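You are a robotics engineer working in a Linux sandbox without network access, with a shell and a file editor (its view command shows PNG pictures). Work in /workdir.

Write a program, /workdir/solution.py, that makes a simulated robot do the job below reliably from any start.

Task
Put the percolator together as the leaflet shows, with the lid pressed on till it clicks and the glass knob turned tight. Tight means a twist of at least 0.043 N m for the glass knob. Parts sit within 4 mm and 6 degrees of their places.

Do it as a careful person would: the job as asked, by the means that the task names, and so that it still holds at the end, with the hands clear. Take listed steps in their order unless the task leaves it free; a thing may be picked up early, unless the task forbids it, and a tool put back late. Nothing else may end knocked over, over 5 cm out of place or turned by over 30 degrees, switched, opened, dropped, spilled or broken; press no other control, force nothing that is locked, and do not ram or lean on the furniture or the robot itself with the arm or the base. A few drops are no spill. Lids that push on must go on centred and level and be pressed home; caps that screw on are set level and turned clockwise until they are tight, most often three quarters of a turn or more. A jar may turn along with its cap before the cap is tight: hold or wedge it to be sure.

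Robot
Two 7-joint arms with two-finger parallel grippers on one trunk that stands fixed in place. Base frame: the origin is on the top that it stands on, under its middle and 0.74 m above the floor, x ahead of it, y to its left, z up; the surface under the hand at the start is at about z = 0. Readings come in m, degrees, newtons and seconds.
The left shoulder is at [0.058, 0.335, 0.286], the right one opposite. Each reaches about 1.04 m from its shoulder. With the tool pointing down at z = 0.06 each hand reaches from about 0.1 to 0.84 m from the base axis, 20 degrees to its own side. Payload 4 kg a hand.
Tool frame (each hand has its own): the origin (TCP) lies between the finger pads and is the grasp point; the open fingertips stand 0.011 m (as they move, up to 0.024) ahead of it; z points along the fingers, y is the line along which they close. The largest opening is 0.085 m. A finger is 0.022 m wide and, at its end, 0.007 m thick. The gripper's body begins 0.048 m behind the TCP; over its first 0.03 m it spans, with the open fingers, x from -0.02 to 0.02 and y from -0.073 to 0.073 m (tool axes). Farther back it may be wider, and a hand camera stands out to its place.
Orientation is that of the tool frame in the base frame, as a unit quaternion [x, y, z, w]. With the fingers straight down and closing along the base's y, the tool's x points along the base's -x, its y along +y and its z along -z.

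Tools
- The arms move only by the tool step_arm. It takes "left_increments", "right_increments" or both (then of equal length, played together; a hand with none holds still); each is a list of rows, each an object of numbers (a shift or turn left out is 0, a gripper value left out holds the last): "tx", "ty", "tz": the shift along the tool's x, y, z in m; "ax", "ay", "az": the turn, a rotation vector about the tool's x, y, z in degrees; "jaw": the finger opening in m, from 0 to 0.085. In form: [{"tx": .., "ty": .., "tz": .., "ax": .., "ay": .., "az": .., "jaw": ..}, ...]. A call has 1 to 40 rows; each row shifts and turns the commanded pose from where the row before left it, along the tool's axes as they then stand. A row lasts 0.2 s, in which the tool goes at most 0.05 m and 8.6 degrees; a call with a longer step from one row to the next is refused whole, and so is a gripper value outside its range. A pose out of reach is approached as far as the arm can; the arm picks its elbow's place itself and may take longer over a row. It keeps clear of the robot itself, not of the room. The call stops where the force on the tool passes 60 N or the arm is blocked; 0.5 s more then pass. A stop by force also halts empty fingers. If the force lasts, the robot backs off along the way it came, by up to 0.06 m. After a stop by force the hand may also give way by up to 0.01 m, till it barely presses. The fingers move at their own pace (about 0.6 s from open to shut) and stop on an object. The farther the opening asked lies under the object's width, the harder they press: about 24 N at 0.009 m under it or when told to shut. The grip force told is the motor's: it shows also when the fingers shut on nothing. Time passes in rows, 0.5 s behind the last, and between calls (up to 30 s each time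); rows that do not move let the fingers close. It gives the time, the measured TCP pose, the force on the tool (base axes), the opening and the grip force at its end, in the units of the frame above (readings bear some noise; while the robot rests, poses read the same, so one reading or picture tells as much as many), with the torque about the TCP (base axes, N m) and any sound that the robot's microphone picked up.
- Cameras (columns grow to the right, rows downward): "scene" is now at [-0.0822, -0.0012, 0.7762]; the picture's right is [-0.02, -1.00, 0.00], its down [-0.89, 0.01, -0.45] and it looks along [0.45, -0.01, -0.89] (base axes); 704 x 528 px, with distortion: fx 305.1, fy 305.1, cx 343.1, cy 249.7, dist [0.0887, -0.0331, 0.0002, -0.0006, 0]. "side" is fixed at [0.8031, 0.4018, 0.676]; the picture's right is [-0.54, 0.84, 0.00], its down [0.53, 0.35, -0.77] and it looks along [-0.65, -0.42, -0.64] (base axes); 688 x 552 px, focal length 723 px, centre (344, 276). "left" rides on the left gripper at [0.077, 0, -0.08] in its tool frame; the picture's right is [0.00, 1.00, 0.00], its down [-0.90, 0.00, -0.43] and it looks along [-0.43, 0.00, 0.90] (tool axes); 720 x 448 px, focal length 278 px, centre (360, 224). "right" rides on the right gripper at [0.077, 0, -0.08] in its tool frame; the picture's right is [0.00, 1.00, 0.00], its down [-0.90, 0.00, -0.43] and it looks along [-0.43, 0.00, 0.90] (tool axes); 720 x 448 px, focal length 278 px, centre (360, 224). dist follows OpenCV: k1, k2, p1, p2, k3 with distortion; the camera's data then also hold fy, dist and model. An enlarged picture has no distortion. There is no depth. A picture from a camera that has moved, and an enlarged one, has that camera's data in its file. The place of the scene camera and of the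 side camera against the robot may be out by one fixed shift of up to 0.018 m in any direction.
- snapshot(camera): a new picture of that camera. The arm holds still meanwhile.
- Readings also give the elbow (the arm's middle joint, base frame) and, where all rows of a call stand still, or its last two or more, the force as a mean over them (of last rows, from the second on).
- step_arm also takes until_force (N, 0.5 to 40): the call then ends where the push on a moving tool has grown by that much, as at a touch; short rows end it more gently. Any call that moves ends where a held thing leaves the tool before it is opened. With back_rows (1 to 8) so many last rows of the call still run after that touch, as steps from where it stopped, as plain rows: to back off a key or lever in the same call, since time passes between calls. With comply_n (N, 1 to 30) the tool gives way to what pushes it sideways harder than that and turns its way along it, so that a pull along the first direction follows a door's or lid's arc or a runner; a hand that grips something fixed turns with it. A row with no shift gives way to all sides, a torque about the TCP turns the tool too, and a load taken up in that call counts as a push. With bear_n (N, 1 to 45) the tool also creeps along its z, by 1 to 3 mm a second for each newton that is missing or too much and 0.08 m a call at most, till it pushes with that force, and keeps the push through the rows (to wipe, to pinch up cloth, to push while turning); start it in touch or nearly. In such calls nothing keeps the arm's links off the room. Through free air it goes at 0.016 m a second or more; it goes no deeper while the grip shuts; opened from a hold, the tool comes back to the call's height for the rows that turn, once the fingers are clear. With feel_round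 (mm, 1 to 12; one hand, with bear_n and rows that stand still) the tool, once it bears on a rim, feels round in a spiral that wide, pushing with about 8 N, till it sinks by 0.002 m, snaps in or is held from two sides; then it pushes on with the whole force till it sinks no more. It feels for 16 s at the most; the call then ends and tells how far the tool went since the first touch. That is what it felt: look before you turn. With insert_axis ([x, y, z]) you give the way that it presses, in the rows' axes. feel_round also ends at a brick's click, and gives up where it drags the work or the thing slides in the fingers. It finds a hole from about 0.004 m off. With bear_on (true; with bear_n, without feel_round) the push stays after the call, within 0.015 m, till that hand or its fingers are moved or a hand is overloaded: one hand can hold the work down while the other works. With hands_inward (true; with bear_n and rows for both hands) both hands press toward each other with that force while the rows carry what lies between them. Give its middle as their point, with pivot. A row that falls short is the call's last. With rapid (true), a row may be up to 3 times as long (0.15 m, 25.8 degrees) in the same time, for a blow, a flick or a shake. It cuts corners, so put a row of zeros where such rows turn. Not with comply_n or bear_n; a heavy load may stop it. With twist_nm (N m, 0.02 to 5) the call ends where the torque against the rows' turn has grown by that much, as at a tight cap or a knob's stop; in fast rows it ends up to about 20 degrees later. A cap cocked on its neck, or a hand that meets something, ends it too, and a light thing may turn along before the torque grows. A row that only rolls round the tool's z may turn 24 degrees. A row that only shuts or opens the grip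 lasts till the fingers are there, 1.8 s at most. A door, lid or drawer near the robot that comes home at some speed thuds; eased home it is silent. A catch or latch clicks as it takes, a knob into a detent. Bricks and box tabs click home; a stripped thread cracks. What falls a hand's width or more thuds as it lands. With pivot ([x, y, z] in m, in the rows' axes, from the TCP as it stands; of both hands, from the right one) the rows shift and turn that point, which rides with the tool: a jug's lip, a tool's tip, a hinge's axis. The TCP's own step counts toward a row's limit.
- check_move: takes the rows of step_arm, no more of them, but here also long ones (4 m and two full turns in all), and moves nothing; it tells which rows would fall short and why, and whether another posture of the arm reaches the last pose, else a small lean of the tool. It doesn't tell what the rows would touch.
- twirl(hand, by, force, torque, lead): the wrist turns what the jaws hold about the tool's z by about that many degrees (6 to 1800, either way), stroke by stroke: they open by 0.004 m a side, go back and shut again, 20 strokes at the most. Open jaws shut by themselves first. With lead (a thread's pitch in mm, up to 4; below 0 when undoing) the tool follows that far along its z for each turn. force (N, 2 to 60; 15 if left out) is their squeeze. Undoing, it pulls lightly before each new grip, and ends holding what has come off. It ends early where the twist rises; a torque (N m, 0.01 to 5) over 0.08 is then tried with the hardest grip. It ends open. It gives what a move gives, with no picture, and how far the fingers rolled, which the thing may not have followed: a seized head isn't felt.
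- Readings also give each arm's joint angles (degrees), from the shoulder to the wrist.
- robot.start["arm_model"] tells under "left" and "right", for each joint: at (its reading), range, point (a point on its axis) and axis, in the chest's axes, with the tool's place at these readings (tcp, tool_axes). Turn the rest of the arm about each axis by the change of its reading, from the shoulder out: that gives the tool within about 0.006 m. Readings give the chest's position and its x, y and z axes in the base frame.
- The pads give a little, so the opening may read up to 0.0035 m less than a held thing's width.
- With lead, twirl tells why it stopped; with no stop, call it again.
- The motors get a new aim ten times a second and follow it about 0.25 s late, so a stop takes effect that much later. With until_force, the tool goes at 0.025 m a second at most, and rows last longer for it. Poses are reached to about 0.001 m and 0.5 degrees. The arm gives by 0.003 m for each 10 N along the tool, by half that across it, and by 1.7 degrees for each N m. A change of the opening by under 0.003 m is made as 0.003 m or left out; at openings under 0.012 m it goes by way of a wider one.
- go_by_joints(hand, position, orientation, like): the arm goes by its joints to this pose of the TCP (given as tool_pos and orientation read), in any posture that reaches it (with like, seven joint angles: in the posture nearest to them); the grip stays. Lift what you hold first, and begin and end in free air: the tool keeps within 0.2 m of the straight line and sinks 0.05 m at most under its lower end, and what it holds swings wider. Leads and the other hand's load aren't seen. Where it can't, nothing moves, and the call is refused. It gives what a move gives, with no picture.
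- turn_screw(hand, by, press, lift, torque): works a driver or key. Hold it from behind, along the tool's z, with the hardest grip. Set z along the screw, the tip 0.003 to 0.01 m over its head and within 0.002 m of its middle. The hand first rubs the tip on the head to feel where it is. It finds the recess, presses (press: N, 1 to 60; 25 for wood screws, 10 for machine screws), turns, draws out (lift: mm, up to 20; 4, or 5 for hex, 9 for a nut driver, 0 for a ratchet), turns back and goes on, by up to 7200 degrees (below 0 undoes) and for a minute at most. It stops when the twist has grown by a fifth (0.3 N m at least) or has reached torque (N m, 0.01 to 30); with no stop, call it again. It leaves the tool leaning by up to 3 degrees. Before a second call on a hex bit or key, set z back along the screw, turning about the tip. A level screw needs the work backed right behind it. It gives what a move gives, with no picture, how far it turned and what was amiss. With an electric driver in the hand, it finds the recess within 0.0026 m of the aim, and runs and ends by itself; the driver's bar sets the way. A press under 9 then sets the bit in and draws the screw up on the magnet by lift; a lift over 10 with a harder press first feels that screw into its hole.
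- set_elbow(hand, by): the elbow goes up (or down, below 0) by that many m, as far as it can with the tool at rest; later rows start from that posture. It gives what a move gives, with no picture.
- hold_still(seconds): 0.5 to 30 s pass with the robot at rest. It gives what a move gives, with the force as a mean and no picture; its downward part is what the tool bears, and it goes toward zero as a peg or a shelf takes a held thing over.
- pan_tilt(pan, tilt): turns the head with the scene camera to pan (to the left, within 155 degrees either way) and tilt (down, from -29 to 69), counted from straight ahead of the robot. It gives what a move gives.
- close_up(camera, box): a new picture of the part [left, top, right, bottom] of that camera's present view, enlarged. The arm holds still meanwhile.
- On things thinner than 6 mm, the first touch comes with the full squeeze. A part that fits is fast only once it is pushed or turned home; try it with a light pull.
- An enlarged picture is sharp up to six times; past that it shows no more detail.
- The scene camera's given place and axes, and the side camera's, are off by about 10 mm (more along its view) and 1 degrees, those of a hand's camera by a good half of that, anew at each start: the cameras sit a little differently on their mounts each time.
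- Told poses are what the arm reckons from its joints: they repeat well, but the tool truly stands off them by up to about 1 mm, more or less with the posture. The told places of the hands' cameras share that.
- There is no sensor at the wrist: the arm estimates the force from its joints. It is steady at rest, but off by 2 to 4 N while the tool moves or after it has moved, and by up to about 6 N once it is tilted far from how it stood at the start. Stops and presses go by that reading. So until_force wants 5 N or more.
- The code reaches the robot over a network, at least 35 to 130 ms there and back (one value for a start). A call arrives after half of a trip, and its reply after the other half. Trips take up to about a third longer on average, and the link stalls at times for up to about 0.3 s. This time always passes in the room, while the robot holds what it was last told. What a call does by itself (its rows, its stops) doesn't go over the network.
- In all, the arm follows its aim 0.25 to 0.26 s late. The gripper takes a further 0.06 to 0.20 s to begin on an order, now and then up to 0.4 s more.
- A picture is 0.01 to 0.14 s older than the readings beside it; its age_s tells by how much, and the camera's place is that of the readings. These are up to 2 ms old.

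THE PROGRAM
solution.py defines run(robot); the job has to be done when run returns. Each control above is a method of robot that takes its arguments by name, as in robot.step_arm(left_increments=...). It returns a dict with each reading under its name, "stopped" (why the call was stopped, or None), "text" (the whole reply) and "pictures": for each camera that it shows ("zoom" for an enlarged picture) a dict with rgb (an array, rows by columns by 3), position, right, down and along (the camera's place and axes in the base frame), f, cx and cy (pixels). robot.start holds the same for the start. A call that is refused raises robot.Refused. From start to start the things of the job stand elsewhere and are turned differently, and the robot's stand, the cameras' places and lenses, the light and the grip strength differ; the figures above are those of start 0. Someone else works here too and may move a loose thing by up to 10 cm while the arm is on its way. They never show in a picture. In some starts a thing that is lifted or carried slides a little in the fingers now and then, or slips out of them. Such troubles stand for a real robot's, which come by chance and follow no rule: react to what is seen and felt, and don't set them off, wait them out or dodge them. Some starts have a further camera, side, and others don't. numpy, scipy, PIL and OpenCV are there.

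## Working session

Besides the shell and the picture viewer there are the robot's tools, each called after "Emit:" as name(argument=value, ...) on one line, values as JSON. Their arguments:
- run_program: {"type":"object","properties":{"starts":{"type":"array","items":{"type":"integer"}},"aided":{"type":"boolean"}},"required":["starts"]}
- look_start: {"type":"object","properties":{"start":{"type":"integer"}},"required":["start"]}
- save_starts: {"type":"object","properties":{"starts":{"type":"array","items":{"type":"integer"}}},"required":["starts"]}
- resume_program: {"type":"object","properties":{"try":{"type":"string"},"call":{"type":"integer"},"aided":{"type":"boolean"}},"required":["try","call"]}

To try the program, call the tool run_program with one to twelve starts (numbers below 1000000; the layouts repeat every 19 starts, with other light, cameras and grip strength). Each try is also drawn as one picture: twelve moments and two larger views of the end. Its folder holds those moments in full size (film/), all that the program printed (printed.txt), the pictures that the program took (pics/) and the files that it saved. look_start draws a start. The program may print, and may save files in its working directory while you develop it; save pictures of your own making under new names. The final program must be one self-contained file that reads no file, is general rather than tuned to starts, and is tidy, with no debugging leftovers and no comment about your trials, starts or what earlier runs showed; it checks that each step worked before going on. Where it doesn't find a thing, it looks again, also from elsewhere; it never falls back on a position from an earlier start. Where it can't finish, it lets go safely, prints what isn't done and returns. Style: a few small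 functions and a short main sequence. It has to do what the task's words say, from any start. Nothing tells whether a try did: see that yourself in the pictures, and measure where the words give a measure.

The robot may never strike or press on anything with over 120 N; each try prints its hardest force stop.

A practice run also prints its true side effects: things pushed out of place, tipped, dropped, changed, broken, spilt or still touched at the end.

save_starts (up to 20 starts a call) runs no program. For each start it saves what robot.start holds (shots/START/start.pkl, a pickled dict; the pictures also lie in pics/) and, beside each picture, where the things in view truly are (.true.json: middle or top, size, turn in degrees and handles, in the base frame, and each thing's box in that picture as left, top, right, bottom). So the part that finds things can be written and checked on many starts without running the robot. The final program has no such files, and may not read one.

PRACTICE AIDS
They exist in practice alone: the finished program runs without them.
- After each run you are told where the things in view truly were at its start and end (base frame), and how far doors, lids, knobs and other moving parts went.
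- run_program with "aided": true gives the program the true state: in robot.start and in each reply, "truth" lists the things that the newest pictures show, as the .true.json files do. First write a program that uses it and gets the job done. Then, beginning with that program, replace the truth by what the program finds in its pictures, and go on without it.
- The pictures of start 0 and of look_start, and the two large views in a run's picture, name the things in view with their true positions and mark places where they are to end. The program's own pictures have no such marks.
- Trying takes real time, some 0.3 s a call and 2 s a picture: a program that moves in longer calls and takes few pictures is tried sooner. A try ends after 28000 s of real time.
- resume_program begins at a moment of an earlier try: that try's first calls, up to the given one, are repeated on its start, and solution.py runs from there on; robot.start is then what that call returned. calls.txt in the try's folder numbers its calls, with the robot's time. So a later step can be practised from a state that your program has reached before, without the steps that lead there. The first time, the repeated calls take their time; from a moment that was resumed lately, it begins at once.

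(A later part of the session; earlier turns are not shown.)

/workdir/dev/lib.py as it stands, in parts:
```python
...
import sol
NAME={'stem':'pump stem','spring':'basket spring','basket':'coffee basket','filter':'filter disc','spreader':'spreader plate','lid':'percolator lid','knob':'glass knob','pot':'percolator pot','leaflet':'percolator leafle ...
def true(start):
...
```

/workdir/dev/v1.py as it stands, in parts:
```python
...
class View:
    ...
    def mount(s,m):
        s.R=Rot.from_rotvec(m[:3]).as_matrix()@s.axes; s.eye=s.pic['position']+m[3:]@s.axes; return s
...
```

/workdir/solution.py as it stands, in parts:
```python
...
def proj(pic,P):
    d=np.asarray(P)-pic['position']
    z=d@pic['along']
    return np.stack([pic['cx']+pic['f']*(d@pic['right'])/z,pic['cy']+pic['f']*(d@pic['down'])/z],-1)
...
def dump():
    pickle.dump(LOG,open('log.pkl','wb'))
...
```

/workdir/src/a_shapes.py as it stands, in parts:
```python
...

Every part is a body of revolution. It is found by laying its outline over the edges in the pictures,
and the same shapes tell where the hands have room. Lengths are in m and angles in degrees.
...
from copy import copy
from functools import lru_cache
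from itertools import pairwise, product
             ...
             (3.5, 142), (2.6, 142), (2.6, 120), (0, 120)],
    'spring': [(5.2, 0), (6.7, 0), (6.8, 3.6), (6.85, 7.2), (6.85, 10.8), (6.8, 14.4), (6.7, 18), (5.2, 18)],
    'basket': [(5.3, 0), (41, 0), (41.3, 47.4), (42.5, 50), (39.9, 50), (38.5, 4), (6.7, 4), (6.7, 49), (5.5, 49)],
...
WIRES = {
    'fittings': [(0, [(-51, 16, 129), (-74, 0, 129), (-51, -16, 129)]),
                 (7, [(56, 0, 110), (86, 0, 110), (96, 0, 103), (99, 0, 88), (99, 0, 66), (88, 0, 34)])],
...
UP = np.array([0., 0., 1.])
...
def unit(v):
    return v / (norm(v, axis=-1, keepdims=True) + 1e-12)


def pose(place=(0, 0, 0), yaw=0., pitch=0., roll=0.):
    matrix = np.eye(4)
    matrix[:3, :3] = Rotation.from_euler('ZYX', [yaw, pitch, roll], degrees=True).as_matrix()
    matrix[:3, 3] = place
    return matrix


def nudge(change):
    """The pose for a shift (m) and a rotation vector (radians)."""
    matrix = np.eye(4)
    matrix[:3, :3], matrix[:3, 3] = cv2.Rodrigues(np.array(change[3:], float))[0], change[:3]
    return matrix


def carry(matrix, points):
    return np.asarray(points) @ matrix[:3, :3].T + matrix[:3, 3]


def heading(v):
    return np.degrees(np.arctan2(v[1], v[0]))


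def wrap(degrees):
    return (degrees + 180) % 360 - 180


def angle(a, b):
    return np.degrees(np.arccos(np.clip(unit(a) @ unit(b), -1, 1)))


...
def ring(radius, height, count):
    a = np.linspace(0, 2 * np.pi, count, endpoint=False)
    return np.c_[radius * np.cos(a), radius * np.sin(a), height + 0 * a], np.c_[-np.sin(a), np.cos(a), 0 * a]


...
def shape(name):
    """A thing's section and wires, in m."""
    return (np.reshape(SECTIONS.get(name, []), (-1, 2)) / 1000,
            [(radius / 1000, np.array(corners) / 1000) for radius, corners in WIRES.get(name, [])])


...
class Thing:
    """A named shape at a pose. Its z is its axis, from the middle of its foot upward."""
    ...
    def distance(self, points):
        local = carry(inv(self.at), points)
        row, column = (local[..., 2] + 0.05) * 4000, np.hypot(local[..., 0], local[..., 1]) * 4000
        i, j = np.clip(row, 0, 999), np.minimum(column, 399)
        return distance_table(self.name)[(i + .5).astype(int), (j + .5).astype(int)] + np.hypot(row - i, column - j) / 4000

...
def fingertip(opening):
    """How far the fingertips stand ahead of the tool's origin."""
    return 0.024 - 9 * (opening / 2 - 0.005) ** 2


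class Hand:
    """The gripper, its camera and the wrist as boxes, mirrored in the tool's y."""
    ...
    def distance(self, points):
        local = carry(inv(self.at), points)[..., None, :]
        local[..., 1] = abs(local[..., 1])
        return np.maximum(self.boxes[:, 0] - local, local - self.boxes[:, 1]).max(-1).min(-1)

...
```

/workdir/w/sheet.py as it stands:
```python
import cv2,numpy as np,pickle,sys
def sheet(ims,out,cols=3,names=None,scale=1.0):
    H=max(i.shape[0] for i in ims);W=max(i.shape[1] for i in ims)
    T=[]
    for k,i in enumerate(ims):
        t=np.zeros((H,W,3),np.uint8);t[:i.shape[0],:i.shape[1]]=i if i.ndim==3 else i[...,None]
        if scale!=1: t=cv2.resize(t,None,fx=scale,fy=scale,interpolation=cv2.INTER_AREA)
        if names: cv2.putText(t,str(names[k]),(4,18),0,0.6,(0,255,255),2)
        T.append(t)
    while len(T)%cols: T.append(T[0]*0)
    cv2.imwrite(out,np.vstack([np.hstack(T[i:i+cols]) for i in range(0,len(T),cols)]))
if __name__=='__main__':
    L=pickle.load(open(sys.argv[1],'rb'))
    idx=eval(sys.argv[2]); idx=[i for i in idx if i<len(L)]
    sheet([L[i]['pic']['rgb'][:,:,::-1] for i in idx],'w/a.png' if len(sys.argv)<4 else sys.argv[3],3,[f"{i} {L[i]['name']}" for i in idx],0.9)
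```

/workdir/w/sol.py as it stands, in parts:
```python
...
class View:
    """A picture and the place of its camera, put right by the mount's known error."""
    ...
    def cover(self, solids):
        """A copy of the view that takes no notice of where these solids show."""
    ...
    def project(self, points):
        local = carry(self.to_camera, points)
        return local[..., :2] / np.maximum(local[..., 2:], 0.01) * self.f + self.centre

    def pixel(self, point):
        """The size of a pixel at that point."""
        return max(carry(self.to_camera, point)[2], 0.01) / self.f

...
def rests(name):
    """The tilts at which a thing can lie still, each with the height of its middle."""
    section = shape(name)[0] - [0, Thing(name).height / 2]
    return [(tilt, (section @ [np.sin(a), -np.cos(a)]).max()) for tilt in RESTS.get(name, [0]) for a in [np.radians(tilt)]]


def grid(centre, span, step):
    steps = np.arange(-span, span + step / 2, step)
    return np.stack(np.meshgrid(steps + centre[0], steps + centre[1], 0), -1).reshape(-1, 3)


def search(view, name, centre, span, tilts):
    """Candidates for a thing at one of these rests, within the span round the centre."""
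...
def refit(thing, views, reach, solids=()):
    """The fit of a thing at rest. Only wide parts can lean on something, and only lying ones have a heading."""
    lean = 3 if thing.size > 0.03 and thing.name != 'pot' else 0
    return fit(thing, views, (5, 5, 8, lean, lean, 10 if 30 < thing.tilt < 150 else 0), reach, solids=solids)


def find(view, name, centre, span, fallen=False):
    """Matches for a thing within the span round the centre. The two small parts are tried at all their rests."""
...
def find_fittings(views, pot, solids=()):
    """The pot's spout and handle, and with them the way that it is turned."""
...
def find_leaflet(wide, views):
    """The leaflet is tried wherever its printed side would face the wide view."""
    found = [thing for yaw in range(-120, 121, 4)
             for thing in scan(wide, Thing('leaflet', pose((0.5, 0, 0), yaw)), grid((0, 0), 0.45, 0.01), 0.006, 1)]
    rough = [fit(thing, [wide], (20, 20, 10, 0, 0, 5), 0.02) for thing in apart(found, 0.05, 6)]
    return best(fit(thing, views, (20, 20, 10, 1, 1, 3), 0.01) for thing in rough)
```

View /workdir/w/a.png

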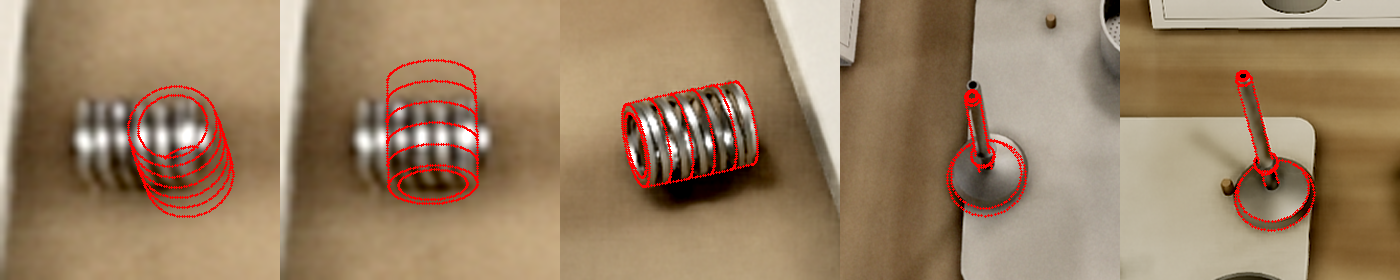

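```bash
cd /workdir; cat > src/d_arm.py <<'E'


# ---------------------------------------------------------------- arms

DOWN = pose(roll=180)
UPPER_ARM, FOREARM, HAND = 0.421, 0.314, 0.31
CRUISE = 0.22  # height of the tool over the table when it goes about


class Trouble(Exception):
    """A step did not work."""


def tool_pose(place, yaw=0., lean=0., roll=0.):
    """A hand that points down with its camera toward the yaw, and is then leant so that the camera rises."""
    return pose(place, yaw) @ DOWN @ pose(pitch=lean, roll=roll)


def attitude(at):
    return Rotation.from_matrix((at @ DOWN)[:3, :3]).as_euler('ZYX', degrees=True) * [1, -1, 1]


def raised(at, by):
    return pose(UP * by) @ at


def gap_between(a, b):
    """How far two poses lie apart, with a degree counted as 2 mm."""
    return norm(a[:3, 3] - b[:3, 3]) + 0.002 * np.degrees(Rotation.from_matrix(a[:3, :3].T @ b[:3, :3]).magnitude())


def room(at, opening, points, held=None):
    """The least distance from the hand, and from what it holds, to any of the points."""
    points = points[norm(points - at[:3, 3] + 0.08 * at[:3, 2], axis=1) < 0.28]
    solids = [Hand(at, opening)] + ([held.moved(at)] if held else [])
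    return min(solid.distance(points).min(initial=1) for solid in solids)


def close_up(robot, camera, full, point, radius):
    """An enlarged picture round a point of the camera's full view."""
    size = np.array(full.open.shape[::-1])
    half = np.clip(2 * radius / full.pixel(point) / size[1], 1 / 6, 1) * size / 2
    middle = np.clip(full.project(point), half, size - half)
    return robot.close_up(camera=camera, box=np.r_[middle - half, middle + half].round().tolist())['pictures']['zoom']


class Arm:
    def __init__(self, robot, name, side):
        self.robot, self.name, self.side = robot, name, side
        self.shoulder = np.array([0.058, 0.335 * side, 0.286])
        self.home = tool_pose((0.33, 0.45 * side, 0.37))
        self.mount, self.held, self.clicked = np.eye(4), None, False
        self.read(robot.start)
        self.first_at, self.first_view = self.at, View(robot.start['pictures'][name])

    def read(self, reply):
        self.at = pose(reply[self.name + '_tool_pos'])
        self.at[:3, :3] = Rotation.from_quat(reply[self.name + '_orientation']).as_matrix()
        self.opening = reply[self.name + '_gripper_width']
        self.twist = -self.side * reply[self.name + '_joint angles'][6]
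        self.clicked |= any(sound in line for line in reply['text'].splitlines() if line.startswith('heard')
                            for sound in ('snap', 'click'))

    def wrist(self, at):
        return at[:3, 3] - HAND * at[:3, 2] - self.shoulder

    def strain(self, at):
        """Grows from 0 toward the limits of reach, and is infinite beyond them."""
        wrist = self.wrist(at)
        span, twist = norm(wrist), abs(wrap(heading(at[:, 0]) - heading(wrist)))
        if not 0.27 < span < 0.715 or wrist[0] < 0.03 or twist > 135:
            return np.inf
        slope = np.arcsin(wrist[2] / span) - np.arccos((span ** 2 + FOREARM ** 2 - UPPER_ARM ** 2) / (2 * span * FOREARM))
        bend = angle(pose(yaw=heading(wrist), pitch=-np.degrees(slope))[:3, 0], at[:3, 2])
        return twist / 40 + 200 * max(0, 0.3 - span, span - 0.68) + max(0, bend - 100) if bend < 112 else np.inf

    def way(self, start, goal, stride):
        """The poses from start to goal, turning the way round that the last joint allows."""
        ends = []
        for at, twist in ((start, self.twist), (goal, 0)):
            (yaw, lean, roll), ahead = attitude(at), heading(self.wrist(at)) + twist
            ends.append(np.r_[at[:3, 3], ahead + wrap(yaw - ahead), lean, roll])
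        change = ends[1] - ends[0]
        count = int(max(norm(change[:3]) / stride, abs(change[3:]).sum() / 7)) + 1
        return [tool_pose(stance[:3], *stance[3:]) for stance in np.linspace(*ends, count + 1)]

    def step(self, rows, **options):
        """Plays the rows, and tells whether they ran to their end."""
        for first in range(0, len(rows), 40):
            reply = self.robot.step_arm(**{self.name + '_increments': rows[first:first + 40]}, **options)
            self.read(reply)
            if self.held and (not self.grips(self.held.name) or 'left the tool' in (reply['stopped'] or '')):
                name, self.held = self.held.name, None
                raise Trouble(f'the {name} left the fingers')
            if reply['stopped']:
                return False
        return True

    def move(self, goal, stride=0.04, **options):
        steps = [inv(a) @ b for a, b in pairwise(self.way(self.at, goal, stride))]
        rows = [np.r_[step[:3, 3], Rotation.from_matrix(step[:3, :3]).as_rotvec(degrees=True)] for step in steps]
        return self.step([dict(zip(('tx', 'ty', 'tz', 'ax', 'ay', 'az'), row.tolist())) for row in rows], **options)

    def go(self, goal):
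        for _ in range(3):
            if gap_between(self.at, goal) < 0.008:
                return
            if not self.move(goal):
                raise Trouble(f'the {self.name} arm met something')
        if gap_between(self.at, goal) > 0.02:
            raise Trouble(f'the {self.name} arm fell short')

    def lower(self, goal):
        """Goes gently to the goal, or till something is touched."""
        self.move(goal, 0.005, until_force=8)

    def travel(self, goal, points):
        """Up, across at the lowest height that is clear of the points, and down."""
        def legs(height):
            return [raised(at, max(0, height - at[2, 3])) for at in (self.at, goal)]

        def clearance(height):
            return min([0.025] + [room(at, self.opening, points, self.held) for at in self.way(*legs(height), 0.02)[1:-1]])

        heights = np.arange(np.clip(goal[2, 3], CRUISE, 0.3), 0.45, 0.04)
        for at in legs(next((height for height in heights if clearance(height) >= 0.025), None) or max(heights, key=clearance)):
            self.go(at)
        self.go(goal)

    def jaw(self, opening):
        self.held = None
        self.step([{'jaw': min(opening, 0.085)}])

    def grips(self, name):
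        return abs(self.opening - 2 * PARTS[name].radius) < 0.004

    def look(self, point, radius):
        """A view round the point, with the hand itself left out."""
        picture = close_up(self.robot, self.name, self.first_view, carry(self.first_at @ inv(self.at), point), radius)
        return View(picture, self.mount).cover([Hand(self.at, self.opening)])

    def check_grip(self):
        """Measures where the held part sits in the fingers, in which it may have slid."""
        part = self.held.moved(self.at)
        view = self.look(part.middle, 1.3 * part.size + 0.008)
        slides = [0, 0.003, -0.003, 0.006, -0.006, 0.01]
        fits = [fit(part.moved(pose(self.at[:3, 2] * slide)), [view], (1, 0.5, 2, 0.5, 2, 0), 0.002, self.at) for slide in slides]
        part = max(fits, key=lambda other: other.match - 5 * norm(other.middle - part.middle))
        if part.match > 0.3:
            self.held = part.moved(inv(self.at))
E
cat > src/e_plan.py <<'E'


# ---------------------------------------------------------------- planning

# Each part is gripped on a band of this radius, at this height over its foot and this far behind the fingertips.
# It is centred on what it goes onto, its foot ends at the seat, and it may come to rest that much short of it.
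Part = namedtuple('Part', 'radius hold depth onto seat short')
PARTS = {
    'stem': Part(0.0044, 0.127, 0.012, 'pot', 0.004, 0.012),
    'spring': Part(0.0069, 0.011, 0.004, 'stem', 0.048, 0.01),
    'basket': Part(0.0067, 0.037, 0.012, 'stem', 0.066, 0.006),
    'filter': Part(0.0107, 0.010, 0.006, 'basket', 0.070, 0.006),
    'spreader': Part(0.0086, 0.009, 0.005, 'stem', 0.116, 0.006),
    'lid': Part(0.0149, 0.023, 0.003, 'pot', 0.121, 0.005),
    'knob': Part(0.0164, 0.017, 0.005, 'lid', 0.143, 0.004),
}
GAPE = 0.016  # how much wider than a part the fingers open
LEANS = (-35, 71)  # between these leans the hand stays off the table
Plan = namedtuple('Plan', 'arm part grasp goal into_pot')


def opening_for(name):
    return 2 * PARTS[name].radius + GAPE


def post(x, y, radius, low, high):
    return np.vstack([ring(radius, z, 24)[0] + [x, y, 0] for z in np.arange(low, high, 0.02)])


def grasp_on(part, slant):
    """The tool pose that grips the part at this slant to its axis, with the fingertips off the part and the table."""
    radius, hold, depth = PARTS[part.name][:3]
    depth = abs(np.cos(np.radians(slant))) * depth + abs(np.sin(np.radians(slant))) * 0.008
    at = part.at @ tool_pose(UP * hold, lean=slant) @ pose(UP * (depth - fingertip(2 * radius)))
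    corners = list(product((-0.011, 0.011), (-radius - 0.004, radius + 0.004), [fingertip(2 * radius)]))
    floor = part.points()[:, 2].min()
    for lift in np.arange(0, 0.012, 0.001):
        tips = carry(raised(at, lift), corners)
        if min(part.distance(tips).min(), tips[:, 2].min() - floor) > 0.0015:
            break
    return raised(at, lift)


def grasps(part):
    """All grasps that close about level, each as its slant, the part turned to face it, and the tool pose."""
    part = Thing(part.name, pose(part.middle, heading(part.axis), part.tilt) @ pose(-UP * part.height / 2))
    for turn, slant in product(range(0, 360, 15), range(-180, 180, 10)):
        turned = Thing(part.name, part.at @ pose(yaw=turn))
        _, lean, roll = attitude(turned.at @ tool_pose(UP, lean=slant))
        if LEANS[0] < lean < LEANS[1] and abs(roll) < 12:
            yield slant, turned, grasp_on(turned, slant)


def aligned(at, held, foot):
    """The tool pose next to the given one in which the held part stands upright on this point."""
    part = held.moved(at)
    return pose(foot) @ nudge([0, 0, 0, *np.cross(part.axis, UP)]) @ pose(-part.foot) @ at


def viewpoint(at, held, foot):
    """A pose in which the camera sees past the held part, straight down onto the point."""
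    back = unit(at[:3, 0] * [1, 1, 0]) * max(held.radius + 0.018, 0.05)
    return aligned(at, held, foot - back + UP * 0.025)


def hover(arm, grasp):
    """A pose above the grasp, leant as little as the reach allows."""
    place = np.r_[grasp[:2, 3], max(CRUISE, grasp[2, 3] + 0.1)]
    poses = [tool_pose(place, heading(grasp[:, 0]), lean) for lean in (0, 10, 20, 30, 40)]
    return next((at for at in poses if arm.strain(at) < np.inf), poses[0])


def effort(arm, at, opening, points, others=()):
    """The cost of coming straight down to a pose, and of the other poses that go with it."""
    strain = max(arm.strain(other) for other in (at, raised(at, 0.05), *others))
    if strain == np.inf:
        return strain
    least = min(room(other, opening, points) for other in [*others, *(raised(at, z) for z in (0, 0.025, 0.06, 0.1, 0.15))])
    return strain + 1200 * max(0, 0.02 - least) + 40 * max(0, -arm.side * at[1, 3]) if least > 0.003 else np.inf


def goal_in_pot(arm, held, stack, points):
    """The best tool pose in which to let go of the part in the pot, as deep as the hand has room, and its cost."""
    pot, opening = stack[0], opening_for(held.name)
    inner = np.vstack([[thing.top] if thing.name == 'stem' else thing.points() for thing in stack])
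    seat = pot.foot + UP * PARTS[held.name].seat
    drop = next((z for z in np.arange(0, 0.046, 0.002) if room(pose(seat + UP * z) @ inv(held.at), opening, inner) > 0.0035), None)
    if drop is None:
        return np.inf, None
    goals = [pose(seat + UP * drop, yaw) @ inv(held.at) for yaw in range(0, 360, 30)]
    entry = pot.foot + UP * max(thing.top[2] for thing in stack)
    return min(((300 * drop + effort(arm, at, opening, points, [viewpoint(at, held, entry)]), at) for at in goals), key=first)


def goal_on_table(arm, part, grasp, places, points):
    """The best tool pose in which to set the part down, nearer to upright or easier to get at, and its cost."""
    held, goals = part.moved(inv(grasp)), [(np.inf, None)]
    own = np.r_[part.middle[:2], part.points()[:, 2].min()]
    for (tilt, height), side, place in product(rests(part.name), (1, -1), [own, *places]):
        if tilt < part.tilt + (-20 if norm(place - own) < 0.05 else 20):
            rest = pose(UP * height, 0, side * tilt) @ pose(-UP * part.height / 2) @ inv(held.at)
            if LEANS[0] < attitude(rest)[1] < LEANS[1] and abs(attitude(rest)[2]) < 1:
                cost = 100 + tilt + 40 * norm(place[:2] - [0.35, 0]) + 10 * (place is own)
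                goals += [(cost + arm.strain(at), at) for yaw in range(0, 360, 30) for at in [pose(place, yaw) @ rest]]
    goals = [goal for goal in sorted(goals, key=first)[:24] if goal[0] < np.inf]
    return min([(cost + effort(arm, at, opening_for(part.name), points), at) for cost, at in goals
                if held.moved(at).distance(points).min() > 0.005] + [(np.inf, None)], key=first)


def first(items):
    return items[0]
E
cat > src/f_task.py <<'E'


# ---------------------------------------------------------------- the job

SEEN = 0.35  # the least match at which a thing counts as seen
TILES = list(product((0.28, 0.68), (0.33, 0, -0.33)))  # the middles of the scene camera's close-ups


class Bench:
    """The robot, and what it knows of the things before it."""

    def __init__(self, robot):
        self.robot = robot
        self.arms = [Arm(robot, 'left', 1), Arm(robot, 'right', -1)]
        self.things = {}  # where each thing on the table was last seen
        self.done = []  # the parts that are in the pot
        self.places = []  # level places that parts were taken from
        self.failed = []  # grasps that did not work
        self.mistaken = []  # matches that a closer look did not bear out
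        self.drift = np.zeros(3)  # the error of the scene camera's place
        self.scene = self.plan = None

    def seat(self, name):
        return Thing(name, pose(self.things['pot'].foot + UP * PARTS[name].seat))

    def stack(self):
        return [self.things['pot'], *map(self.seat, self.done)]

    def others(self, *but):
        return [thing for name, thing in self.things.items() if name not in but]

    def obstacles(self, arm, *but):
        robot = [post(0, 0, 0.06, 0, 0.7)] + [post(*other.shoulder[:2], 0.07, 0, 0.35) for other in self.arms]
        robot += [post(*other.home[:2, 3], 0.08, 0.34, 0.7) for other in self.arms if other is not arm]
        parts = self.stack()[1:] if 'pot' in self.things and 'pot' not in but else []
        return np.vstack(robot + [thing.points() for thing in self.others(*but) + parts])

    def park(self, *but):
        for arm in self.arms:
            if arm not in but:
                arm.travel(arm.home, self.obstacles(arm))

    def travel(self, arm, goal):
        self.park(arm)
        arm.travel(goal, self.obstacles(arm))

    # ------------------------------------------------------------ looking

    def scene_view(self, point, radius):
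        picture = close_up(self.robot, 'scene', self.scene, np.array(point), radius)
        return View({**picture, 'position': picture['position'] + self.drift})

    def hand_views(self):
        """Views from the hands, high over one part of the table after another."""
        for arm in self.arms:
            for x, y in ((0.3, 0.05), (0.3, 0.28), (0.55, 0.28), (0.55, 0.05)) if not arm.held else ():
                self.travel(arm, tool_pose((x, y * arm.side, 0.36)))
                yield arm.look(np.array([x, y * arm.side, 0]), 0.25), (x, y * arm.side)

    def pick_out(self, name, sights, fallen=False):
        """The best match for a thing in these views, away from what is known to be something else."""
        known = self.others(name) + [thing for thing in self.mistaken if thing.name == name]
        found = best(thing for view, centre in sights for thing in find(view.cover(known), name, centre, 0.2, fallen))
        return found if found and found.match > SEEN else None

    def survey(self, names, wanted):
        """Looks for the named things with the scene camera, and goes on with the hands' for the one that is wanted."""
        self.park(*(arm for arm in self.arms if arm.held))
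        sights = [(self.scene_view((*centre, 0), 0.2), centre) for centre in TILES]
        self.things = {thing.name: thing for thing in self.others(*names)}
        self.things['leaflet'] = find_leaflet(self.scene_view((0.4, 0, 0), 1), [view for view, _ in sights])
        for name in names:
            found = self.pick_out(name, sights, fallen=name == wanted and self.plan is not None)
            if name == wanted and not found:
                found = next(filter(None, (self.pick_out(name, [sight], True) for sight in self.hand_views())), None)
            if found and name == 'pot':
                self.set_pot(found, [view for view, _ in sights], found.foot[2])
            elif found:
                self.things[name] = found
        if wanted not in self.things:
            raise Trouble(f'the {wanted} is nowhere to be seen')

    def set_pot(self, seen, views, floor=0.):
        self.things['pot'] = Thing('pot', pose((*seen.foot[:2], floor)))
        self.things['fittings'] = find_fittings(views, self.things['pot'], self.stack()[1:])

    def follow_pot(self, views, span):
        """Finds the pot again, by its lid once that is on. Tells how far it has moved, or None if it isn't seen."""
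        mark = self.seat('lid') if 'lid' in self.done else self.things['pot']
        found = best(fit(thing, views, (5, 5, 0.5, 0, 0, 0), 0.004)
                     for thing in search(views[0], mark.name, mark.foot, span, [(0, mark.middle[2] - 0.004)]))
        if found and found.match > SEEN:
            self.set_pot(found, views)
            return norm(found.foot[:2] - mark.foot[:2])

    def calibrate(self, arm):
        """Finds how the hand's camera sits on its mount, from where the pot shows when seen from five sides."""
        sights, arm.mount = [], np.eye(4)
        for turn, offset in ((0, (0, 0, 0.17)), (100, (0, 0.04, 0.09)), (0, (-0.06, 0, 0.08)), (-100, (0, -0.04, 0.09)),
                             (0, (0.02, 0, 0.08))):
            pot = self.things['pot']
            yaw = heading(pot.foot - arm.shoulder) + turn
            self.travel(arm, tool_pose(carry(pose(pot.top, yaw), offset), yaw))
            view = arm.look(pot.top, 0.085 if sights else 0.18)
            found = best(find(view, 'pot', pot.foot, 0.04 if sights else 0.13))
            if not found or found.match < SEEN:
                del self.things['pot']
                raise Trouble('the pot is not where it was')
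            found = fit(found, [view], (5, 5, 10, 1, 1, 0), 0.002)
            self.things['pot'] = Thing('pot', pose((*found.top[:2], 0)))
            sights.append((view.told, carry(view.to_camera, found.top)))

        def misses(guess):
            rim = [*guess[6:], pot.height]
            return np.concatenate([carry(told @ nudge(guess[:6]), point) - rim for told, point in sights] + [guess[:6] * 0.02])

        solved = least_squares(misses, [0] * 6 + [*pot.foot[:2]], x_scale=0.01)
        if abs(solved.fun).max() > 0.0015:
            raise Trouble('the views of the pot do not agree')
        arm.mount = nudge(solved.x[:6])
        self.follow_pot([arm.look(pot.top, 0.11)], 0.02)

    def prepare(self):
        """Finds the pot, puts the three cameras right by it, and then finds the parts."""
        self.robot.pan_tilt(pan=0, tilt=58)
        self.scene = View(self.robot.snapshot(camera='scene')['pictures']['scene'])
        self.survey(['pot'], 'pot')
        for arm in self.arms:
            self.calibrate(arm)
        self.park()
        pot = self.things['pot']
        view = self.scene_view(pot.middle, 0.13)
        found = best(fit(thing, [view], (20, 20, 20, 1, 1, 0), 0.003) for thing in find(view, 'pot', pot.foot, 0.05))
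        if found and found.match > SEEN:
            self.drift += pot.middle - found.middle
        self.survey(self.loose(), 'stem')

    def loose(self):
        """The parts that are not yet in the pot, those that are easiest to see first."""
        return [name for name in ('basket', 'lid', 'filter', 'spreader', 'stem', 'knob', 'spring') if name not in self.done]

    def inspect(self, arm, name):
        """Finds the part again from above, with its neighbours, and returns a close view of it."""
        part = self.things.pop(name)
        view = arm.look(part.middle, 0.16)
        for other in self.others('leaflet', 'pot', 'fittings'):
            found = refit(other, [view], 0.006)
            if found.match > 0.5:
                self.things[other.name] = found
        found = best(find(view.cover(self.others()), name, part.middle, 0.12, part.tilt > 30))
        if found:
            view = arm.look(found.middle, 1.3 * found.size + 0.015).cover(self.others())
            found = best(find(view, name, found.middle, 0.015, part.tilt > 30))
        if not found or found.match < SEEN:
            self.mistaken.append(part)
            raise Trouble(f'the {name} is not where it was seen')
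        self.things[name] = found
        return view

    def sight(self, arm, goal):
        """Brings the held part next to the pot's axis, and returns the point at which it has to enter."""
        for _ in range(4):
            entry = self.things['pot'].foot + UP * max(thing.top[2] for thing in self.stack())
            self.travel(arm, viewpoint(goal, arm.held, entry))
            view = arm.look(entry, 0.075).cover([arm.held.moved(arm.at)])
            moved = self.follow_pot([view], 0.03)
            if moved is not None and moved < 0.008:
                break
            if moved is None:
                arm.go(raised(arm.at, 0.1))
                if self.follow_pot([arm.look(entry, 0.2).cover([arm.held.moved(arm.at)])], 0.13) is None:
                    self.survey(['pot'], 'pot')
        else:
            raise Trouble('the pot is not found again')
        arm.check_grip()
        onto = next(thing for thing in self.stack() if thing.name == PARTS[arm.held.name].onto)
        if onto.name == 'stem':
            view = arm.look(onto.top, 0.015).cover([arm.held.moved(arm.at)])
            onto = Thing('tip', pose(onto.top - UP * Thing('tip').height))
        onto = best(fit(onto.moved(pose(shift)), [view], (2, 2, 0.3, 0, 0, 0), 0.0015) for shift in grid((0, 0), 0.002, 0.002))
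        return np.r_[onto.top[:2], entry[2]]

    def in_place(self, arm, name):
        """The part as two views into the pot show it, if it sits where it belongs."""
        views = []
        for back in (0, 0.06):
            pot = self.things['pot']
            yaw = heading(pot.foot - arm.shoulder)
            self.travel(arm, tool_pose(carry(pose(pot.foot, yaw), (-back, 0, 0.23)), yaw))
            views.append(arm.look(pot.top - UP * 0.02, 0.085))
        self.follow_pot(views, 0.03)
        seat = self.seat(name)
        part = fit(seat, views, (2, 2, 3, 1, 1, 0), 0.003, solids=[thing for thing in self.stack() if thing.name != name])
        return part if part.match > SEEN and norm(part.middle - seat.middle) < 0.004 and part.tilt < 5 else None

    # ------------------------------------------------------------ handling

    def choose(self, name, arms):
        """The easiest way to get the part into the pot or, failing that, nearer to it."""
        plans, options = [(np.inf, None)], list(grasps(self.things[name]))
        for into_pot, arm in product((True, False), arms):
            points, goals = self.obstacles(arm, name), {}
            for slant, part, grasp in options:
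                if (abs(slant) <= 35 if into_pot else min(plans, key=first)[0] > 100) and arm.strain(grasp) < np.inf:
                    if slant not in goals:
                        goals[slant] = (goal_in_pot(arm, part.moved(inv(grasp)), self.stack(), self.obstacles(arm, name, 'pot'))
                                        if into_pot else goal_on_table(arm, part, grasp, self.places, points))
                    cost = goals[slant][0] + abs(slant) * into_pot + 30 * sum(gap_between(grasp, at) < 0.09 for at in self.failed)
                    if cost < min(plans, key=first)[0]:
                        cost += effort(arm, grasp, opening_for(name), points, [hover(arm, grasp)])
                        plans.append((cost, Plan(arm, part, grasp, goals[slant][1], into_pot)))
        cost, plan = min(plans, key=first)
        if cost == np.inf:
            raise Trouble(f'no hand can take the {name} as it lies')
        return plan

    def grip(self, arm, part, grasp):
        arm.move(raised(grasp, 0.02))
        arm.lower(grasp)
        if arm.at[2, 3] > grasp[2, 3] + 0.004:
            raise Trouble(f'the fingers met something beside the {part.name}')
        arm.jaw(0)
        if not arm.grips(part.name):
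            raise Trouble(f'the fingers missed the {part.name}')
        arm.held = part.moved(inv(arm.at))

    def pick(self, name):
        """Takes the part from the table, after a look from above and another from close by."""
        plan = self.choose(name, self.arms)
        for _ in range(3):
            arm, expected = plan.arm, self.things[name]
            self.failed.append(plan.grasp)
            self.travel(arm, hover(arm, plan.grasp))
            self.failed.pop()
            view = self.inspect(arm, name)
            plan = self.choose(name, self.arms)
            if plan.arm is arm and norm(self.things[name].middle - expected.middle) < 0.04:
                break
        else:
            plan = self.choose(name, [arm])
        self.failed.append(plan.grasp)
        arm.jaw(opening_for(name))
        self.travel(arm, raised(plan.grasp, 0.045))
        part = refit(plan.part, [view, arm.look(plan.part.middle, 1.3 * plan.part.size + 0.005).cover(self.others(name))], 0.002)
        if part.match < SEEN:
            raise Trouble(f'the {name} has moved')
        self.plan = plan._replace(part=part, grasp=part.at @ inv(plan.part.at) @ plan.grasp)
        self.grip(arm, part, self.plan.grasp)
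        self.failed.pop()
        del self.things[name]
        if part.tilt < 2 and part.radius > 0.02:
            self.places.append(part.foot)
        return self.plan

    def let_go(self, arm):
        arm.jaw(arm.opening + 0.012)
        arm.go(raised(arm.at, max(0.05, 0.2 - arm.at[2, 3])))

    def set_down(self, arm, goal):
        self.travel(arm, raised(goal, 0.03))
        arm.lower(raised(goal, -0.008))
        self.things[arm.held.name] = arm.held.moved(arm.at)
        self.let_go(arm)

    def insert(self, arm, goal):
        """Lowers the held part to its seat. Where it catches, it is lifted, sighted anew and tried a little aside."""
        name, end = arm.held.name, self.plan.part.moved(goal @ inv(self.plan.grasp)).foot[2]
        for aside in ((0, 0), (0, 0), (1, 0), (-1, 0), (0, 1), (0, -1)):
            entry = self.sight(arm, goal) + goal[:3, :2] @ aside * [0.001, 0.001, 0]
            for height in (0.025, 0.014, 0.005):
                arm.move(aligned(goal, arm.held, entry + UP * height))
            arm.lower(aligned(goal, arm.held, [*entry[:2], end - 0.002]))
            if arm.held.moved(arm.at).foot[2] < end + PARTS[name].short:
                return self.let_go(arm)
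        raise Trouble(f'the {name} does not go in')

    def put_in(self, name):
        if name not in self.things:
            if self.plan and self.plan.part.name == name and self.in_place(self.plan.arm, name):
                return self.done.append(name)
            self.survey(self.loose(), name)
        for _ in range(5):
            arm, _, _, goal, into_pot = self.pick(name)
            if into_pot:
                self.insert(arm, goal)
                if not self.in_place(arm, name):
                    raise Trouble(f'the {name} is not seen in its place')
                return self.done.append(name)
            self.set_down(arm, goal)
        raise Trouble(f'the {name} does not stand up')

    def regrip(self, name, turn):
        """Grips the topmost part from straight above, the hand turned by so much from its middle position."""
        arm = min(self.arms, key=lambda arm: arm.strain(tool_pose(self.seat(name).top, heading(self.seat(name).top - arm.shoulder)))
                  + (arm is not self.plan.arm))
        part = self.in_place(arm, name)
        if not part:
            raise Trouble(f'the {name} is not seen in its place')
        part = Thing(name, pose((*part.middle[:2], self.seat(name).foot[2]), heading(part.foot - arm.shoulder) + turn))
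        arm.jaw(opening_for(name))
        self.travel(arm, raised(grasp_on(part, 0), 0.04))
        self.grip(arm, part, grasp_on(part, 0))
        arm.held = None
        return arm, part

    def press_lid(self):
        arm, _ = self.regrip('lid', 0)
        for force in (30, 45, 45):
            arm.step([{}] * 12, bear_n=force)
            if any(arm.clicked for arm in self.arms):
                return self.let_go(arm)
        raise Trouble('the lid does not click')

    def tighten_knob(self):
        """Turns the knob while pressing the pot onto the table. Pressed so, the pot only turns along at a twist well above tight."""
        arm, knob = self.regrip('knob', 72)
        grasp, before = grasp_on(knob, 0), None
        for _ in range(6):
            for _ in range(8):
                self.follow_pot([arm.look(self.things['pot'].top, 0.11)], 0.01)
                facing = heading(self.things['fittings'].at[:, 0])
                before = facing if before is None else before
                if wrap(before - facing) > 5:
                    return self.let_go(arm)
                arm.step([{'az': 6}] * 3, bear_n=10)
            arm.jaw(opening_for('knob'))
            grasp[:2, 3] = self.things['pot'].foot[:2]
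            arm.go(raised(grasp, 0.01))
            self.grip(arm, knob, grasp)
            arm.held = None
        raise Trouble('the knob does not get tight')

    def recover(self):
        """Sets down whatever is held where it was taken from, and clears the hands."""
        for arm in self.arms:
            if arm.held:
                self.set_down(arm, self.plan.grasp)
            elif arm.at[2, 3] < 0.2:
                self.let_go(arm)


def attempt(bench, step):
    """Tells whether the step worked, at the first go or a later one."""
    for _ in range(5):
        try:
            bench.recover()
            step()
            return True
        except (Trouble, bench.robot.Refused) as trouble:
            print(trouble)
    return False


def run(robot):
    bench = Bench(robot)
    steps = [('find the pot and its parts', bench.prepare)]
    for name in PARTS:
        steps.append((f'put in the {name}', partial(bench.put_in, name)))
        if name == 'lid':
            steps.append(('press the lid home', bench.press_lid))
    steps.append(('turn the knob tight', bench.tighten_knob))
    while steps and attempt(bench, steps[0][1]):
        steps.pop(0)
    attempt(bench, bench.park)
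    print('Not done: ' + ', '.join(title for title, _ in steps) if steps else 'The percolator is together.')
E
python3 - <<'E'
s=open('src/a_shapes.py').read()
s=s.replace("import lru_cache","import lru_cache, partial").replace("    'spring': [(5.2","    'tip': [(2.6, 0), (4.3, 0), (4.4, 8), (3.5, 12), (2.6, 12)],\n    'spring': [(5.2")
open('src/a_shapes.py','w').write(s)
E
cat > dev/hooks.py <<'E'


# ==== DEV HOOKS ====
import pickle as _pk, time as _tm
_LOG=[];_T={};_S={}
_N={'stem':'pump stem','spring':'basket spring','basket':'coffee basket','filter':'filter disc','spreader':'spreader plate','lid':'percolator lid','knob':'glass knob','pot':'percolator pot'}
def _r(v,k=1e3,n=1): return (np.asarray(v,float)*k).round(n).tolist()
def _err(t):
    x=_T.get(_N.get(t.name))
    if not x: return ''
    c=np.array(x['centre'])
    if t.name=='pot': a=np.radians(x['yaw']); c=c-0.0175*np.array([np.cos(a),np.sin(a),0])
    return f" err{_r(t.middle-c)} tt{x['tilt']}"
def _d(t): return 'None' if t is None else f"{t.name} m{t.match:.2f} {_r(t.foot)} t{t.tilt:.1f}"+_err(t)
class _Robot:
    def __init__(s,r): s.r=r; s.start=r.start; s.Refused=r.Refused; s.n=0; s.t=0
    def __getattr__(s,k):
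        def f(**a):
            s.n+=1; r=getattr(s.r,k)(**a)
            if 'truth' in r and r['pictures']:
                for t in r['truth']: _T[t['name']]=t
            if 't' in r:
                s.t=r['t']; _S['last']=r
                n=[l for l in r['text'].split('head pan')[1].split('\n')[1:] if l and 'so far' not in l]
                if n: print(f'   [{s.n}] NOTE',[l[:90] for l in n])
                for h in ('left','right'):
                    e=r[h+'_elbow']
                    if e[2]<0.3 or abs(e[1])>0.68: print('   ELBOW',h,e,r[h+'_joint angles'])
            for c,p in r.get('pictures',{}).items():
                q={x:y for x,y in p.items() if x!='rgb'}; q['jpg']=cv2.imencode('.jpg',p['rgb'][:,:,::-1],[1,96,cv2.IMWRITE_JPEG_SAMPLING_FACTOR,cv2.IMWRITE_JPEG_SAMPLING_FACTOR_444])[1]
                _LOG.append(dict(call=s.n,cam=a.get('camera'),pic=q,truth=r.get('truth'),name=_S.get('where'),
                    arms={x.name:(x.at,x.opening,x.mount,x.held and (x.held.name,x.held.at)) for x in _S['b'].arms},things={k:t.at for k,t in _S['b'].things.items()},done=list(_S['b'].done)))
            return r
        return f
def _wrap(cls,name,after):
    f=getattr(cls,name)
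    def g(s,*a,**k):
        _S['where']=name; n=_S['r'].n
        if name in ('put_in','press_lid','tighten_knob','prepare'): print(f'## {name} {a} call {n} t {_S["r"].t:.0f} pic {len(_LOG)}'); _save()
        pre=s.held if cls is Arm else None
        r=f(s,*a,**k); m=after(s,a,r,pre)
        if m: print(f' {name}[{len(_LOG)-1}]',m)
        return r
    setattr(cls,name,g)
def _save():
    b=_S['b']; _S.setdefault('states',{})[_S['r'].n]=dict(things={k:t.at for k,t in b.things.items()},done=list(b.done),places=list(b.places),drift=b.drift.copy(),mounts=[a.mount for a in b.arms])
_no=lambda s,a,r,p:None
for _k in ('put_in','press_lid','tighten_knob'): _wrap(Bench,_k,_no)
_wrap(Bench,'prepare',lambda s,a,r,p:f'drift {_r(s.drift)}')
_wrap(Bench,'survey',lambda s,a,r,p:''.join('\n      '+_d(t) for t in s.things.values()))
_wrap(Bench,'calibrate',lambda s,a,r,p:f'{a[0].name} {_r(a[0].mount[:3,3])} {_r(Rotation.from_matrix(a[0].mount[:3,:3]).as_rotvec(degrees=True),1,2)} res {_S.get("res")} '+_d(s.things['pot']))
_ls=least_squares
def least_squares(*a,**k):
    r=_ls(*a,**k); _S['res']=round(abs(r.fun).max()*1e3,2); return r
_wrap(Bench,'inspect',lambda s,a,r,p:_d(s.things[a[1]]))
_wrap(Bench,'choose',lambda s,a,r,p:f"{r.arm.name} grasp {_r(attitude(r.grasp),1,0)} goal {_r(r.goal[:3,3],1e3,0)} {_r(attitude(r.goal),1,0)} pot {r.into_pot}")
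_wrap(Bench,'grip',lambda s,a,r,p:_d(a[1])+f' w {a[0].opening} off {_r(a[0].at[:3,3]-a[2][:3,3])}')
_wrap(Bench,'sight',lambda s,a,r,p:f"{_r(r)} rel pot {_r((r-s.things['pot'].foot)[:2])} m{_S['fit'].match:.2f}"+_err(s.things['pot']))
_wrap(Bench,'in_place',lambda s,a,r,p:f"{'ok' if r else 'NO'} rel {_r(_S['fit'].middle-s.seat(a[1]).middle)} "+_d(_S['fit']))
_wrap(Bench,'follow_pot',lambda s,a,r,p:(f"moved {r} yaw {heading(s.things['fittings'].at[:,0]):.1f} m{s.things['fittings'].match:.2f} true {[_T.get(_N[k],{}).get('yaw') for k in ('pot','lid','knob')]} z {s.plan.arm.at[2,3]:.4f} Mz {_S['last'][s.plan.arm.name+'_moment'][2]}" if r is None or r>0.005 or 'knob' in s.done else None) if s.plan else None)
_wrap(Arm,'check_grip',lambda s,a,r,p:f"shift {_r(s.held.middle-p.middle)} turn {angle(s.held.axis,p.axis):.1f} "+_d(s.held.moved(s.at)))
_wrap(Arm,'lower',lambda s,a,r,p:(f"off {_r(s.at[:3,3]-a[0][:3,3])} foot {s.held.moved(s.at).foot[2]*1e3:.1f} F {_S['last'][s.name+'_ft_force']}" if s.held else None))
_fit=fit
def fit(*a,**k):
    _S['fit']=_fit(*a,**k); return _S['fit']
_best=best
def best(x):
    r=_best(x)
    if r: _S['fit']=r
    return r
_init=Bench.__init__
def _i(s,r): _S['b']=s; _init(s,r)
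Bench.__init__=_i
_run=run
def run(robot):
    _S['r']=_Robot(robot)
    try: _run(_S['r'])
    finally:
        _pk.dump(_LOG,open('log.pkl','wb')); _pk.dump(_S.get('states'),open('states.pkl','wb')); print('calls',_S['r'].n,'t',_S['r'].t)
E
cat > dev/build.sh <<'E'
#!/bin/bash
cd /workdir; if [ "$1" = final ]; then cat src/*.py > solution.py; else cat src/*.py dev/hooks.py $1 > solution.py; fi; python3 -c "import ast;ast.parse(open('solution.py').read())"; wc -l solution.py
E
chmod +x dev/build.sh; dev/build.sh
cd dev; cat > t_plan.py <<'E'
from lib import *
def bench(s):
    class R: pass
    R.start=pickle.load(open(f'/workdir/shots/{s}/start.pkl','rb'))
    b=Bench(R); T=true(s)
    for k,t in T.items():
        if k=='leaflet': b.things[k]=Thing(k,pose(t['c']*[1,1,0],t['yaw']+90))
        elif k=='pot': b.things[k]=Thing(k,pose(t['c']*[1,1,0])); b.things['fittings']=Thing('fittings',pose(t['c']*[1,1,0],t['yaw']))
        else:
            yaw={(6,'knob'):-100,(10,'spring'):90}.get((s%19,k),0)
            b.things[k]=Thing(k,pose(t['c'],yaw,t['tilt'])@pose(-Thing(k).middle))
    return b
if __name__=='__main__':
  for s in eval(sys.argv[1]):
    b=bench(s); out=f'{s:2d}'; t0=time.time()
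    for name in PARTS:
        for k in range(4):
            try: p=b.choose(name,b.arms)
            except Trouble as e: out+=f' {name} NONE'; break
            g=attitude(p.grasp); out+=f" |{name[:3]} {p.arm.name[0]} {g[0]:.0f},{g[1]:.0f}"
            new=p.part.moved(p.goal@inv(p.grasp))
            if p.into_pot: out+=f" d{(new.foot[2]-PARTS[name].seat)*1e3:.0f}"; break
            b.things[name]=new; out+=f' ->t{new.tilt:.0f} {attitude(p.goal)[:2].round()} {new.foot.round(2)}'
        t=b.things.pop(name); b.done.append(name)
        if t.tilt<2 and t.radius>0.02: b.places.append(t.foot)
    print(out,f'{time.time()-t0:.0f}s',flush=True)
E
export OMP_NUM_THREADS=1 OPENBLAS_NUM_THREADS=1; python3 t_plan.py "range(19)"
```

```text
1153 solution.py
 0 |ste l 0,-0 d0 |spr l 15,-0 d26 |bas l -30,-0 d0 |fil r 120,0 d6 |spr l -75,-0 d0 |lid r 0,-10 d0 |kno r -0,-30 d0 8s
 1 |ste l -15,-0 d-0 |spr l 15,-0 d26 |bas r 75,-0 d0 |fil r -15,-0 d6 |spr l -75,-0 d0 |lid r 0,-8 d0 |kno r -15,-30 d0 8s
 2 |ste l 15,-0 d-0 |spr l -15,-0 d26 |bas r 120,0 d0 |fil l 15,-10 d8 |spr l -45,-0 d0 |lid r 15,-0 d0 |kno l -75,-0 d0 8s
 3 |ste l -15,-0 d0 |spr r 60,-0 d26 |bas r 75,-0 d0 |fil l -0,-20 d24 |spr r 45,-0 d0 |lid r -15,-0 d0 |kno r -15,-30 d0 8s
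 4 |ste l 0,-0 d0 |spr l 45,-0 d26 |bas l -30,-0 d0 |fil l -30,-0 d6 |spr l -75,-0 d0 |lid r 0,-0 d-0 |kno r -0,-20 d0 8s
 5 |ste l -15,-0 d-0 |spr l -15,-0 d26 |bas r 75,-0 d0 |fil l -0,-20 d24 |spr r 30,-0 d0 |lid r 0,-8 d0 |kno r 30,-0 d0 10s
 6 |ste l -60,-0 d0 |spr l -45,-0 d26 |bas r 45,-0 d0 |fil r 60,-0 d6 |spr r 15,-0 d0 |lid r 0,30 d0 |kno l -100,-22 ->t90 [-60.  10.] [ 0.3  -0.04  0.02] |kno r 120,70 d-0 13s
 7 |ste l 0,-0 d-0 |spr l 15,-0 d26 |bas l -15,-0 d0 |fil r 150,0 d6 |spr r 15,-0 d0 |lid l -75,-2 d0 |kno l 30,-0 d0 9s
 8 |ste l -15,-0 d-0 |spr l -30,-0 d26 |bas l -45,-0 d0 |fil l -0,-10 d8 |spr l -75,-0 d0 |lid r -0,-7 d0 |kno r -0,-10 d-0 8s
 9 |ste l -15,-0 d0 |spr l -15,-0 d26 |bas r 75,-0 d0 |fil r 0,-0 d6 |spr r 30,-0 d0 |lid l -75,-2 d0 |kno r 15,-30 d-0 10s
10 |ste l 0,-0 d0 |spr l -90,70 ->t0 [ -0. -20.] [0.39 0.34 0.01] |spr l -0,0 d26 |bas l -15,-0 d0 |fil l -0,-20 d24 |spr r 45,-0 d0 |lid r -0,-18 d-0 |kno r 135,60 ->t90 [ -0. -30.] [ 0.31 -0.12  0.02] |kno l 180,-30 ->t0 [-90.  60.] [0.42 0.21 0.01] |kno l -15,-0 d0 28s
11 |ste l -30,-0 d0 |spr l -30,-0 d26 |bas l -45,-0 d0 |fil r 75,-0 d6 |spr r -60,-0 d0 |lid r -15,-6 d0 |kno r -15,-20 d-0 9s
12 |ste l -15,-0 d-0 |spr l -0,-10 d32 |bas r 75,-0 d-0 |fil r 0,-0 d6 |spr r 30,-0 d0 |lid r -0,-9 d-0 |kno r -15,-20 d0 8s
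13 |ste l -45,-0 d-0 |spr r 105,0 d26 |bas r 75,-0 d0 |fil r 0,-0 d6 |spr l -75,-0 d0 |lid r -0,-7 d-0 |kno r -15,-30 d0 7s
14 |ste r 60,-0 d0 |spr l -45,-0 d26 |bas l -30,-0 d0 |fil r 75,-0 d6 |spr r 15,-10 d0 |lid r -15,-0 d-0 |kno r -15,-10 d-0 8s
15 |ste l 0,-0 d-0 |spr l -15,-0 d26 |bas r 75,-0 d-0 |fil r 135,0 d6 |spr l -75,-0 d0 |lid r -15,-8 d-0 |kno r -15,-20 d0 7s
16 |ste l -15,-0 d-0 |spr l -30,-0 d26 |bas l -45,-0 d0 |fil r 75,-0 d6 |spr l -75,-0 d0 |lid r 15,-0 d0 |kno r -0,-20 d0 8s
17 |ste l 0,-0 d0 |spr l 105,0 d26 |bas l -30,-0 d0 |fil l 15,-20 d24 |spr l -75,-0 d0 |lid r 0,-8 d-0 |kno r -0,-20 d-0 10s
18 |ste l 15,-0 d-0 |spr l 0,-0 d26 |bas l -15,-20 d2 |fil l 15,-20 d24 |spr r 45,-0 d0 |lid r 15,-0 d0 |kno l -75,-0 d0 7s/workdir/w/sol.py:909: UserWarning: Gimbal lock detected. Setting third angle to zero since it is not possible to uniquely determine all angles.
  plans, options = [(np.inf, None)], list(grasps(self.things[name]))
/workdir/w/sol.py:916: UserWarning: Gimbal lock detected. Setting third angle to zero since it is not possible to uniquely determine all angles.
  if into_pot else goal_on_table(arm, part, grasp, self.places, points))
```

```bash
cd /workdir; python3 - <<'E'
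s=open('src/d_arm.py').read()
s=s.replace('''    return Rotation.from_matrix((at @ DOWN)[:3, :3]).as_euler('ZYX', degrees=True) * [1, -1, 1]''','''    """The yaw, lean and roll of a tool pose."""
    return heading(at[:, 0]), 90 - angle(at[:3, 0], UP), heading(-at[2, :0:-1])''')
open('src/d_arm.py','w').write(s)
E
dev/build.sh; cd dev; python3 -c "
from lib import *
print(attitude(tool_pose((0,0,0),30,20,-7)))"
```

```text
1154 solution.py
(np.float64(29.999999999999996), np.float64(19.99999999995829), np.float64(90.0))
```

Emit:
run_program(starts=[4], aided=true)

```text
start 4: the program ran to its end; ended at 30 s after 40 calls; force stops 0; side effects: none; picture: runs/015_start4/film.png
truly, at the start (base frame, m): percolator pot middle [0.296, -0.025, 0.065], turned 118.0 degrees; pump stem middle [0.382, 0.313, 0.079], turned -104.0 degrees; basket spring middle [0.32, 0.29, 0.017], turned -78.0 degrees; coffee basket middle [0.301, 0.189, 0.033], turned -76.0 degrees; filter disc middle [0.413, 0.18, 0.016], turned 7.0 degrees; spreader plate middle [0.248, -0.227, 0.015], turned -88.0 degrees; percolator lid middle [0.388, -0.369, 0.022], turned 59.0 degrees; glass knob middle [0.242, -0.357, 0.024], turned -88.0 degrees; percolator leaflet middle [0.59, -0.053, 0.133], turned -85.0 degrees; percolator lid board middle [0.309, -0.284, 0.004], turned -88.0 degrees; percolator parts board middle [0.31, 0.273, 0.01], turned -86.0 degrees
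truly, at the end (base frame, m): percolator pot middle [0.296, -0.025, 0.065], turned 118.0 degrees; pump stem middle [0.382, 0.313, 0.079], turned -104.0 degrees; basket spring middle [0.32, 0.29, 0.017], turned -78.0 degrees; coffee basket middle [0.301, 0.189, 0.033], turned -76.0 degrees; filter disc middle [0.413, 0.18, 0.016], turned 7.0 degrees; spreader plate middle [0.248, -0.227, 0.015], turned -88.0 degrees; percolator lid middle [0.388, -0.369, 0.022], turned 59.0 degrees; glass knob middle [0.242, -0.357, 0.024], turned -88.0 degrees; percolator leaflet middle [0.59, -0.053, 0.133], turned -85.0 degrees; percolator lid board middle [0.309, -0.284, 0.004], turned -88.0 degrees
## prepare () call 0 t 0 pic 0
the left arm fell short
## prepare () call 5 t 5 pic 1
the left arm fell short
## prepare () call 10 t 9 pic 2
the left arm fell short
## prepare () call 15 t 12 pic 3
the left arm fell short
## prepare () call 20 t 16 pic 4
the left arm fell short
the left arm fell short
the left arm fell short
the left arm fell short
the left arm fell short
the left arm fell short
Not done: find the pot and its parts, put in the stem, put in the spring, put in the basket, put in the filter, put in the spreader, put in the lid, press the lid home, put in the knob, turn the knob tight
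calls 40 t 30.4
```

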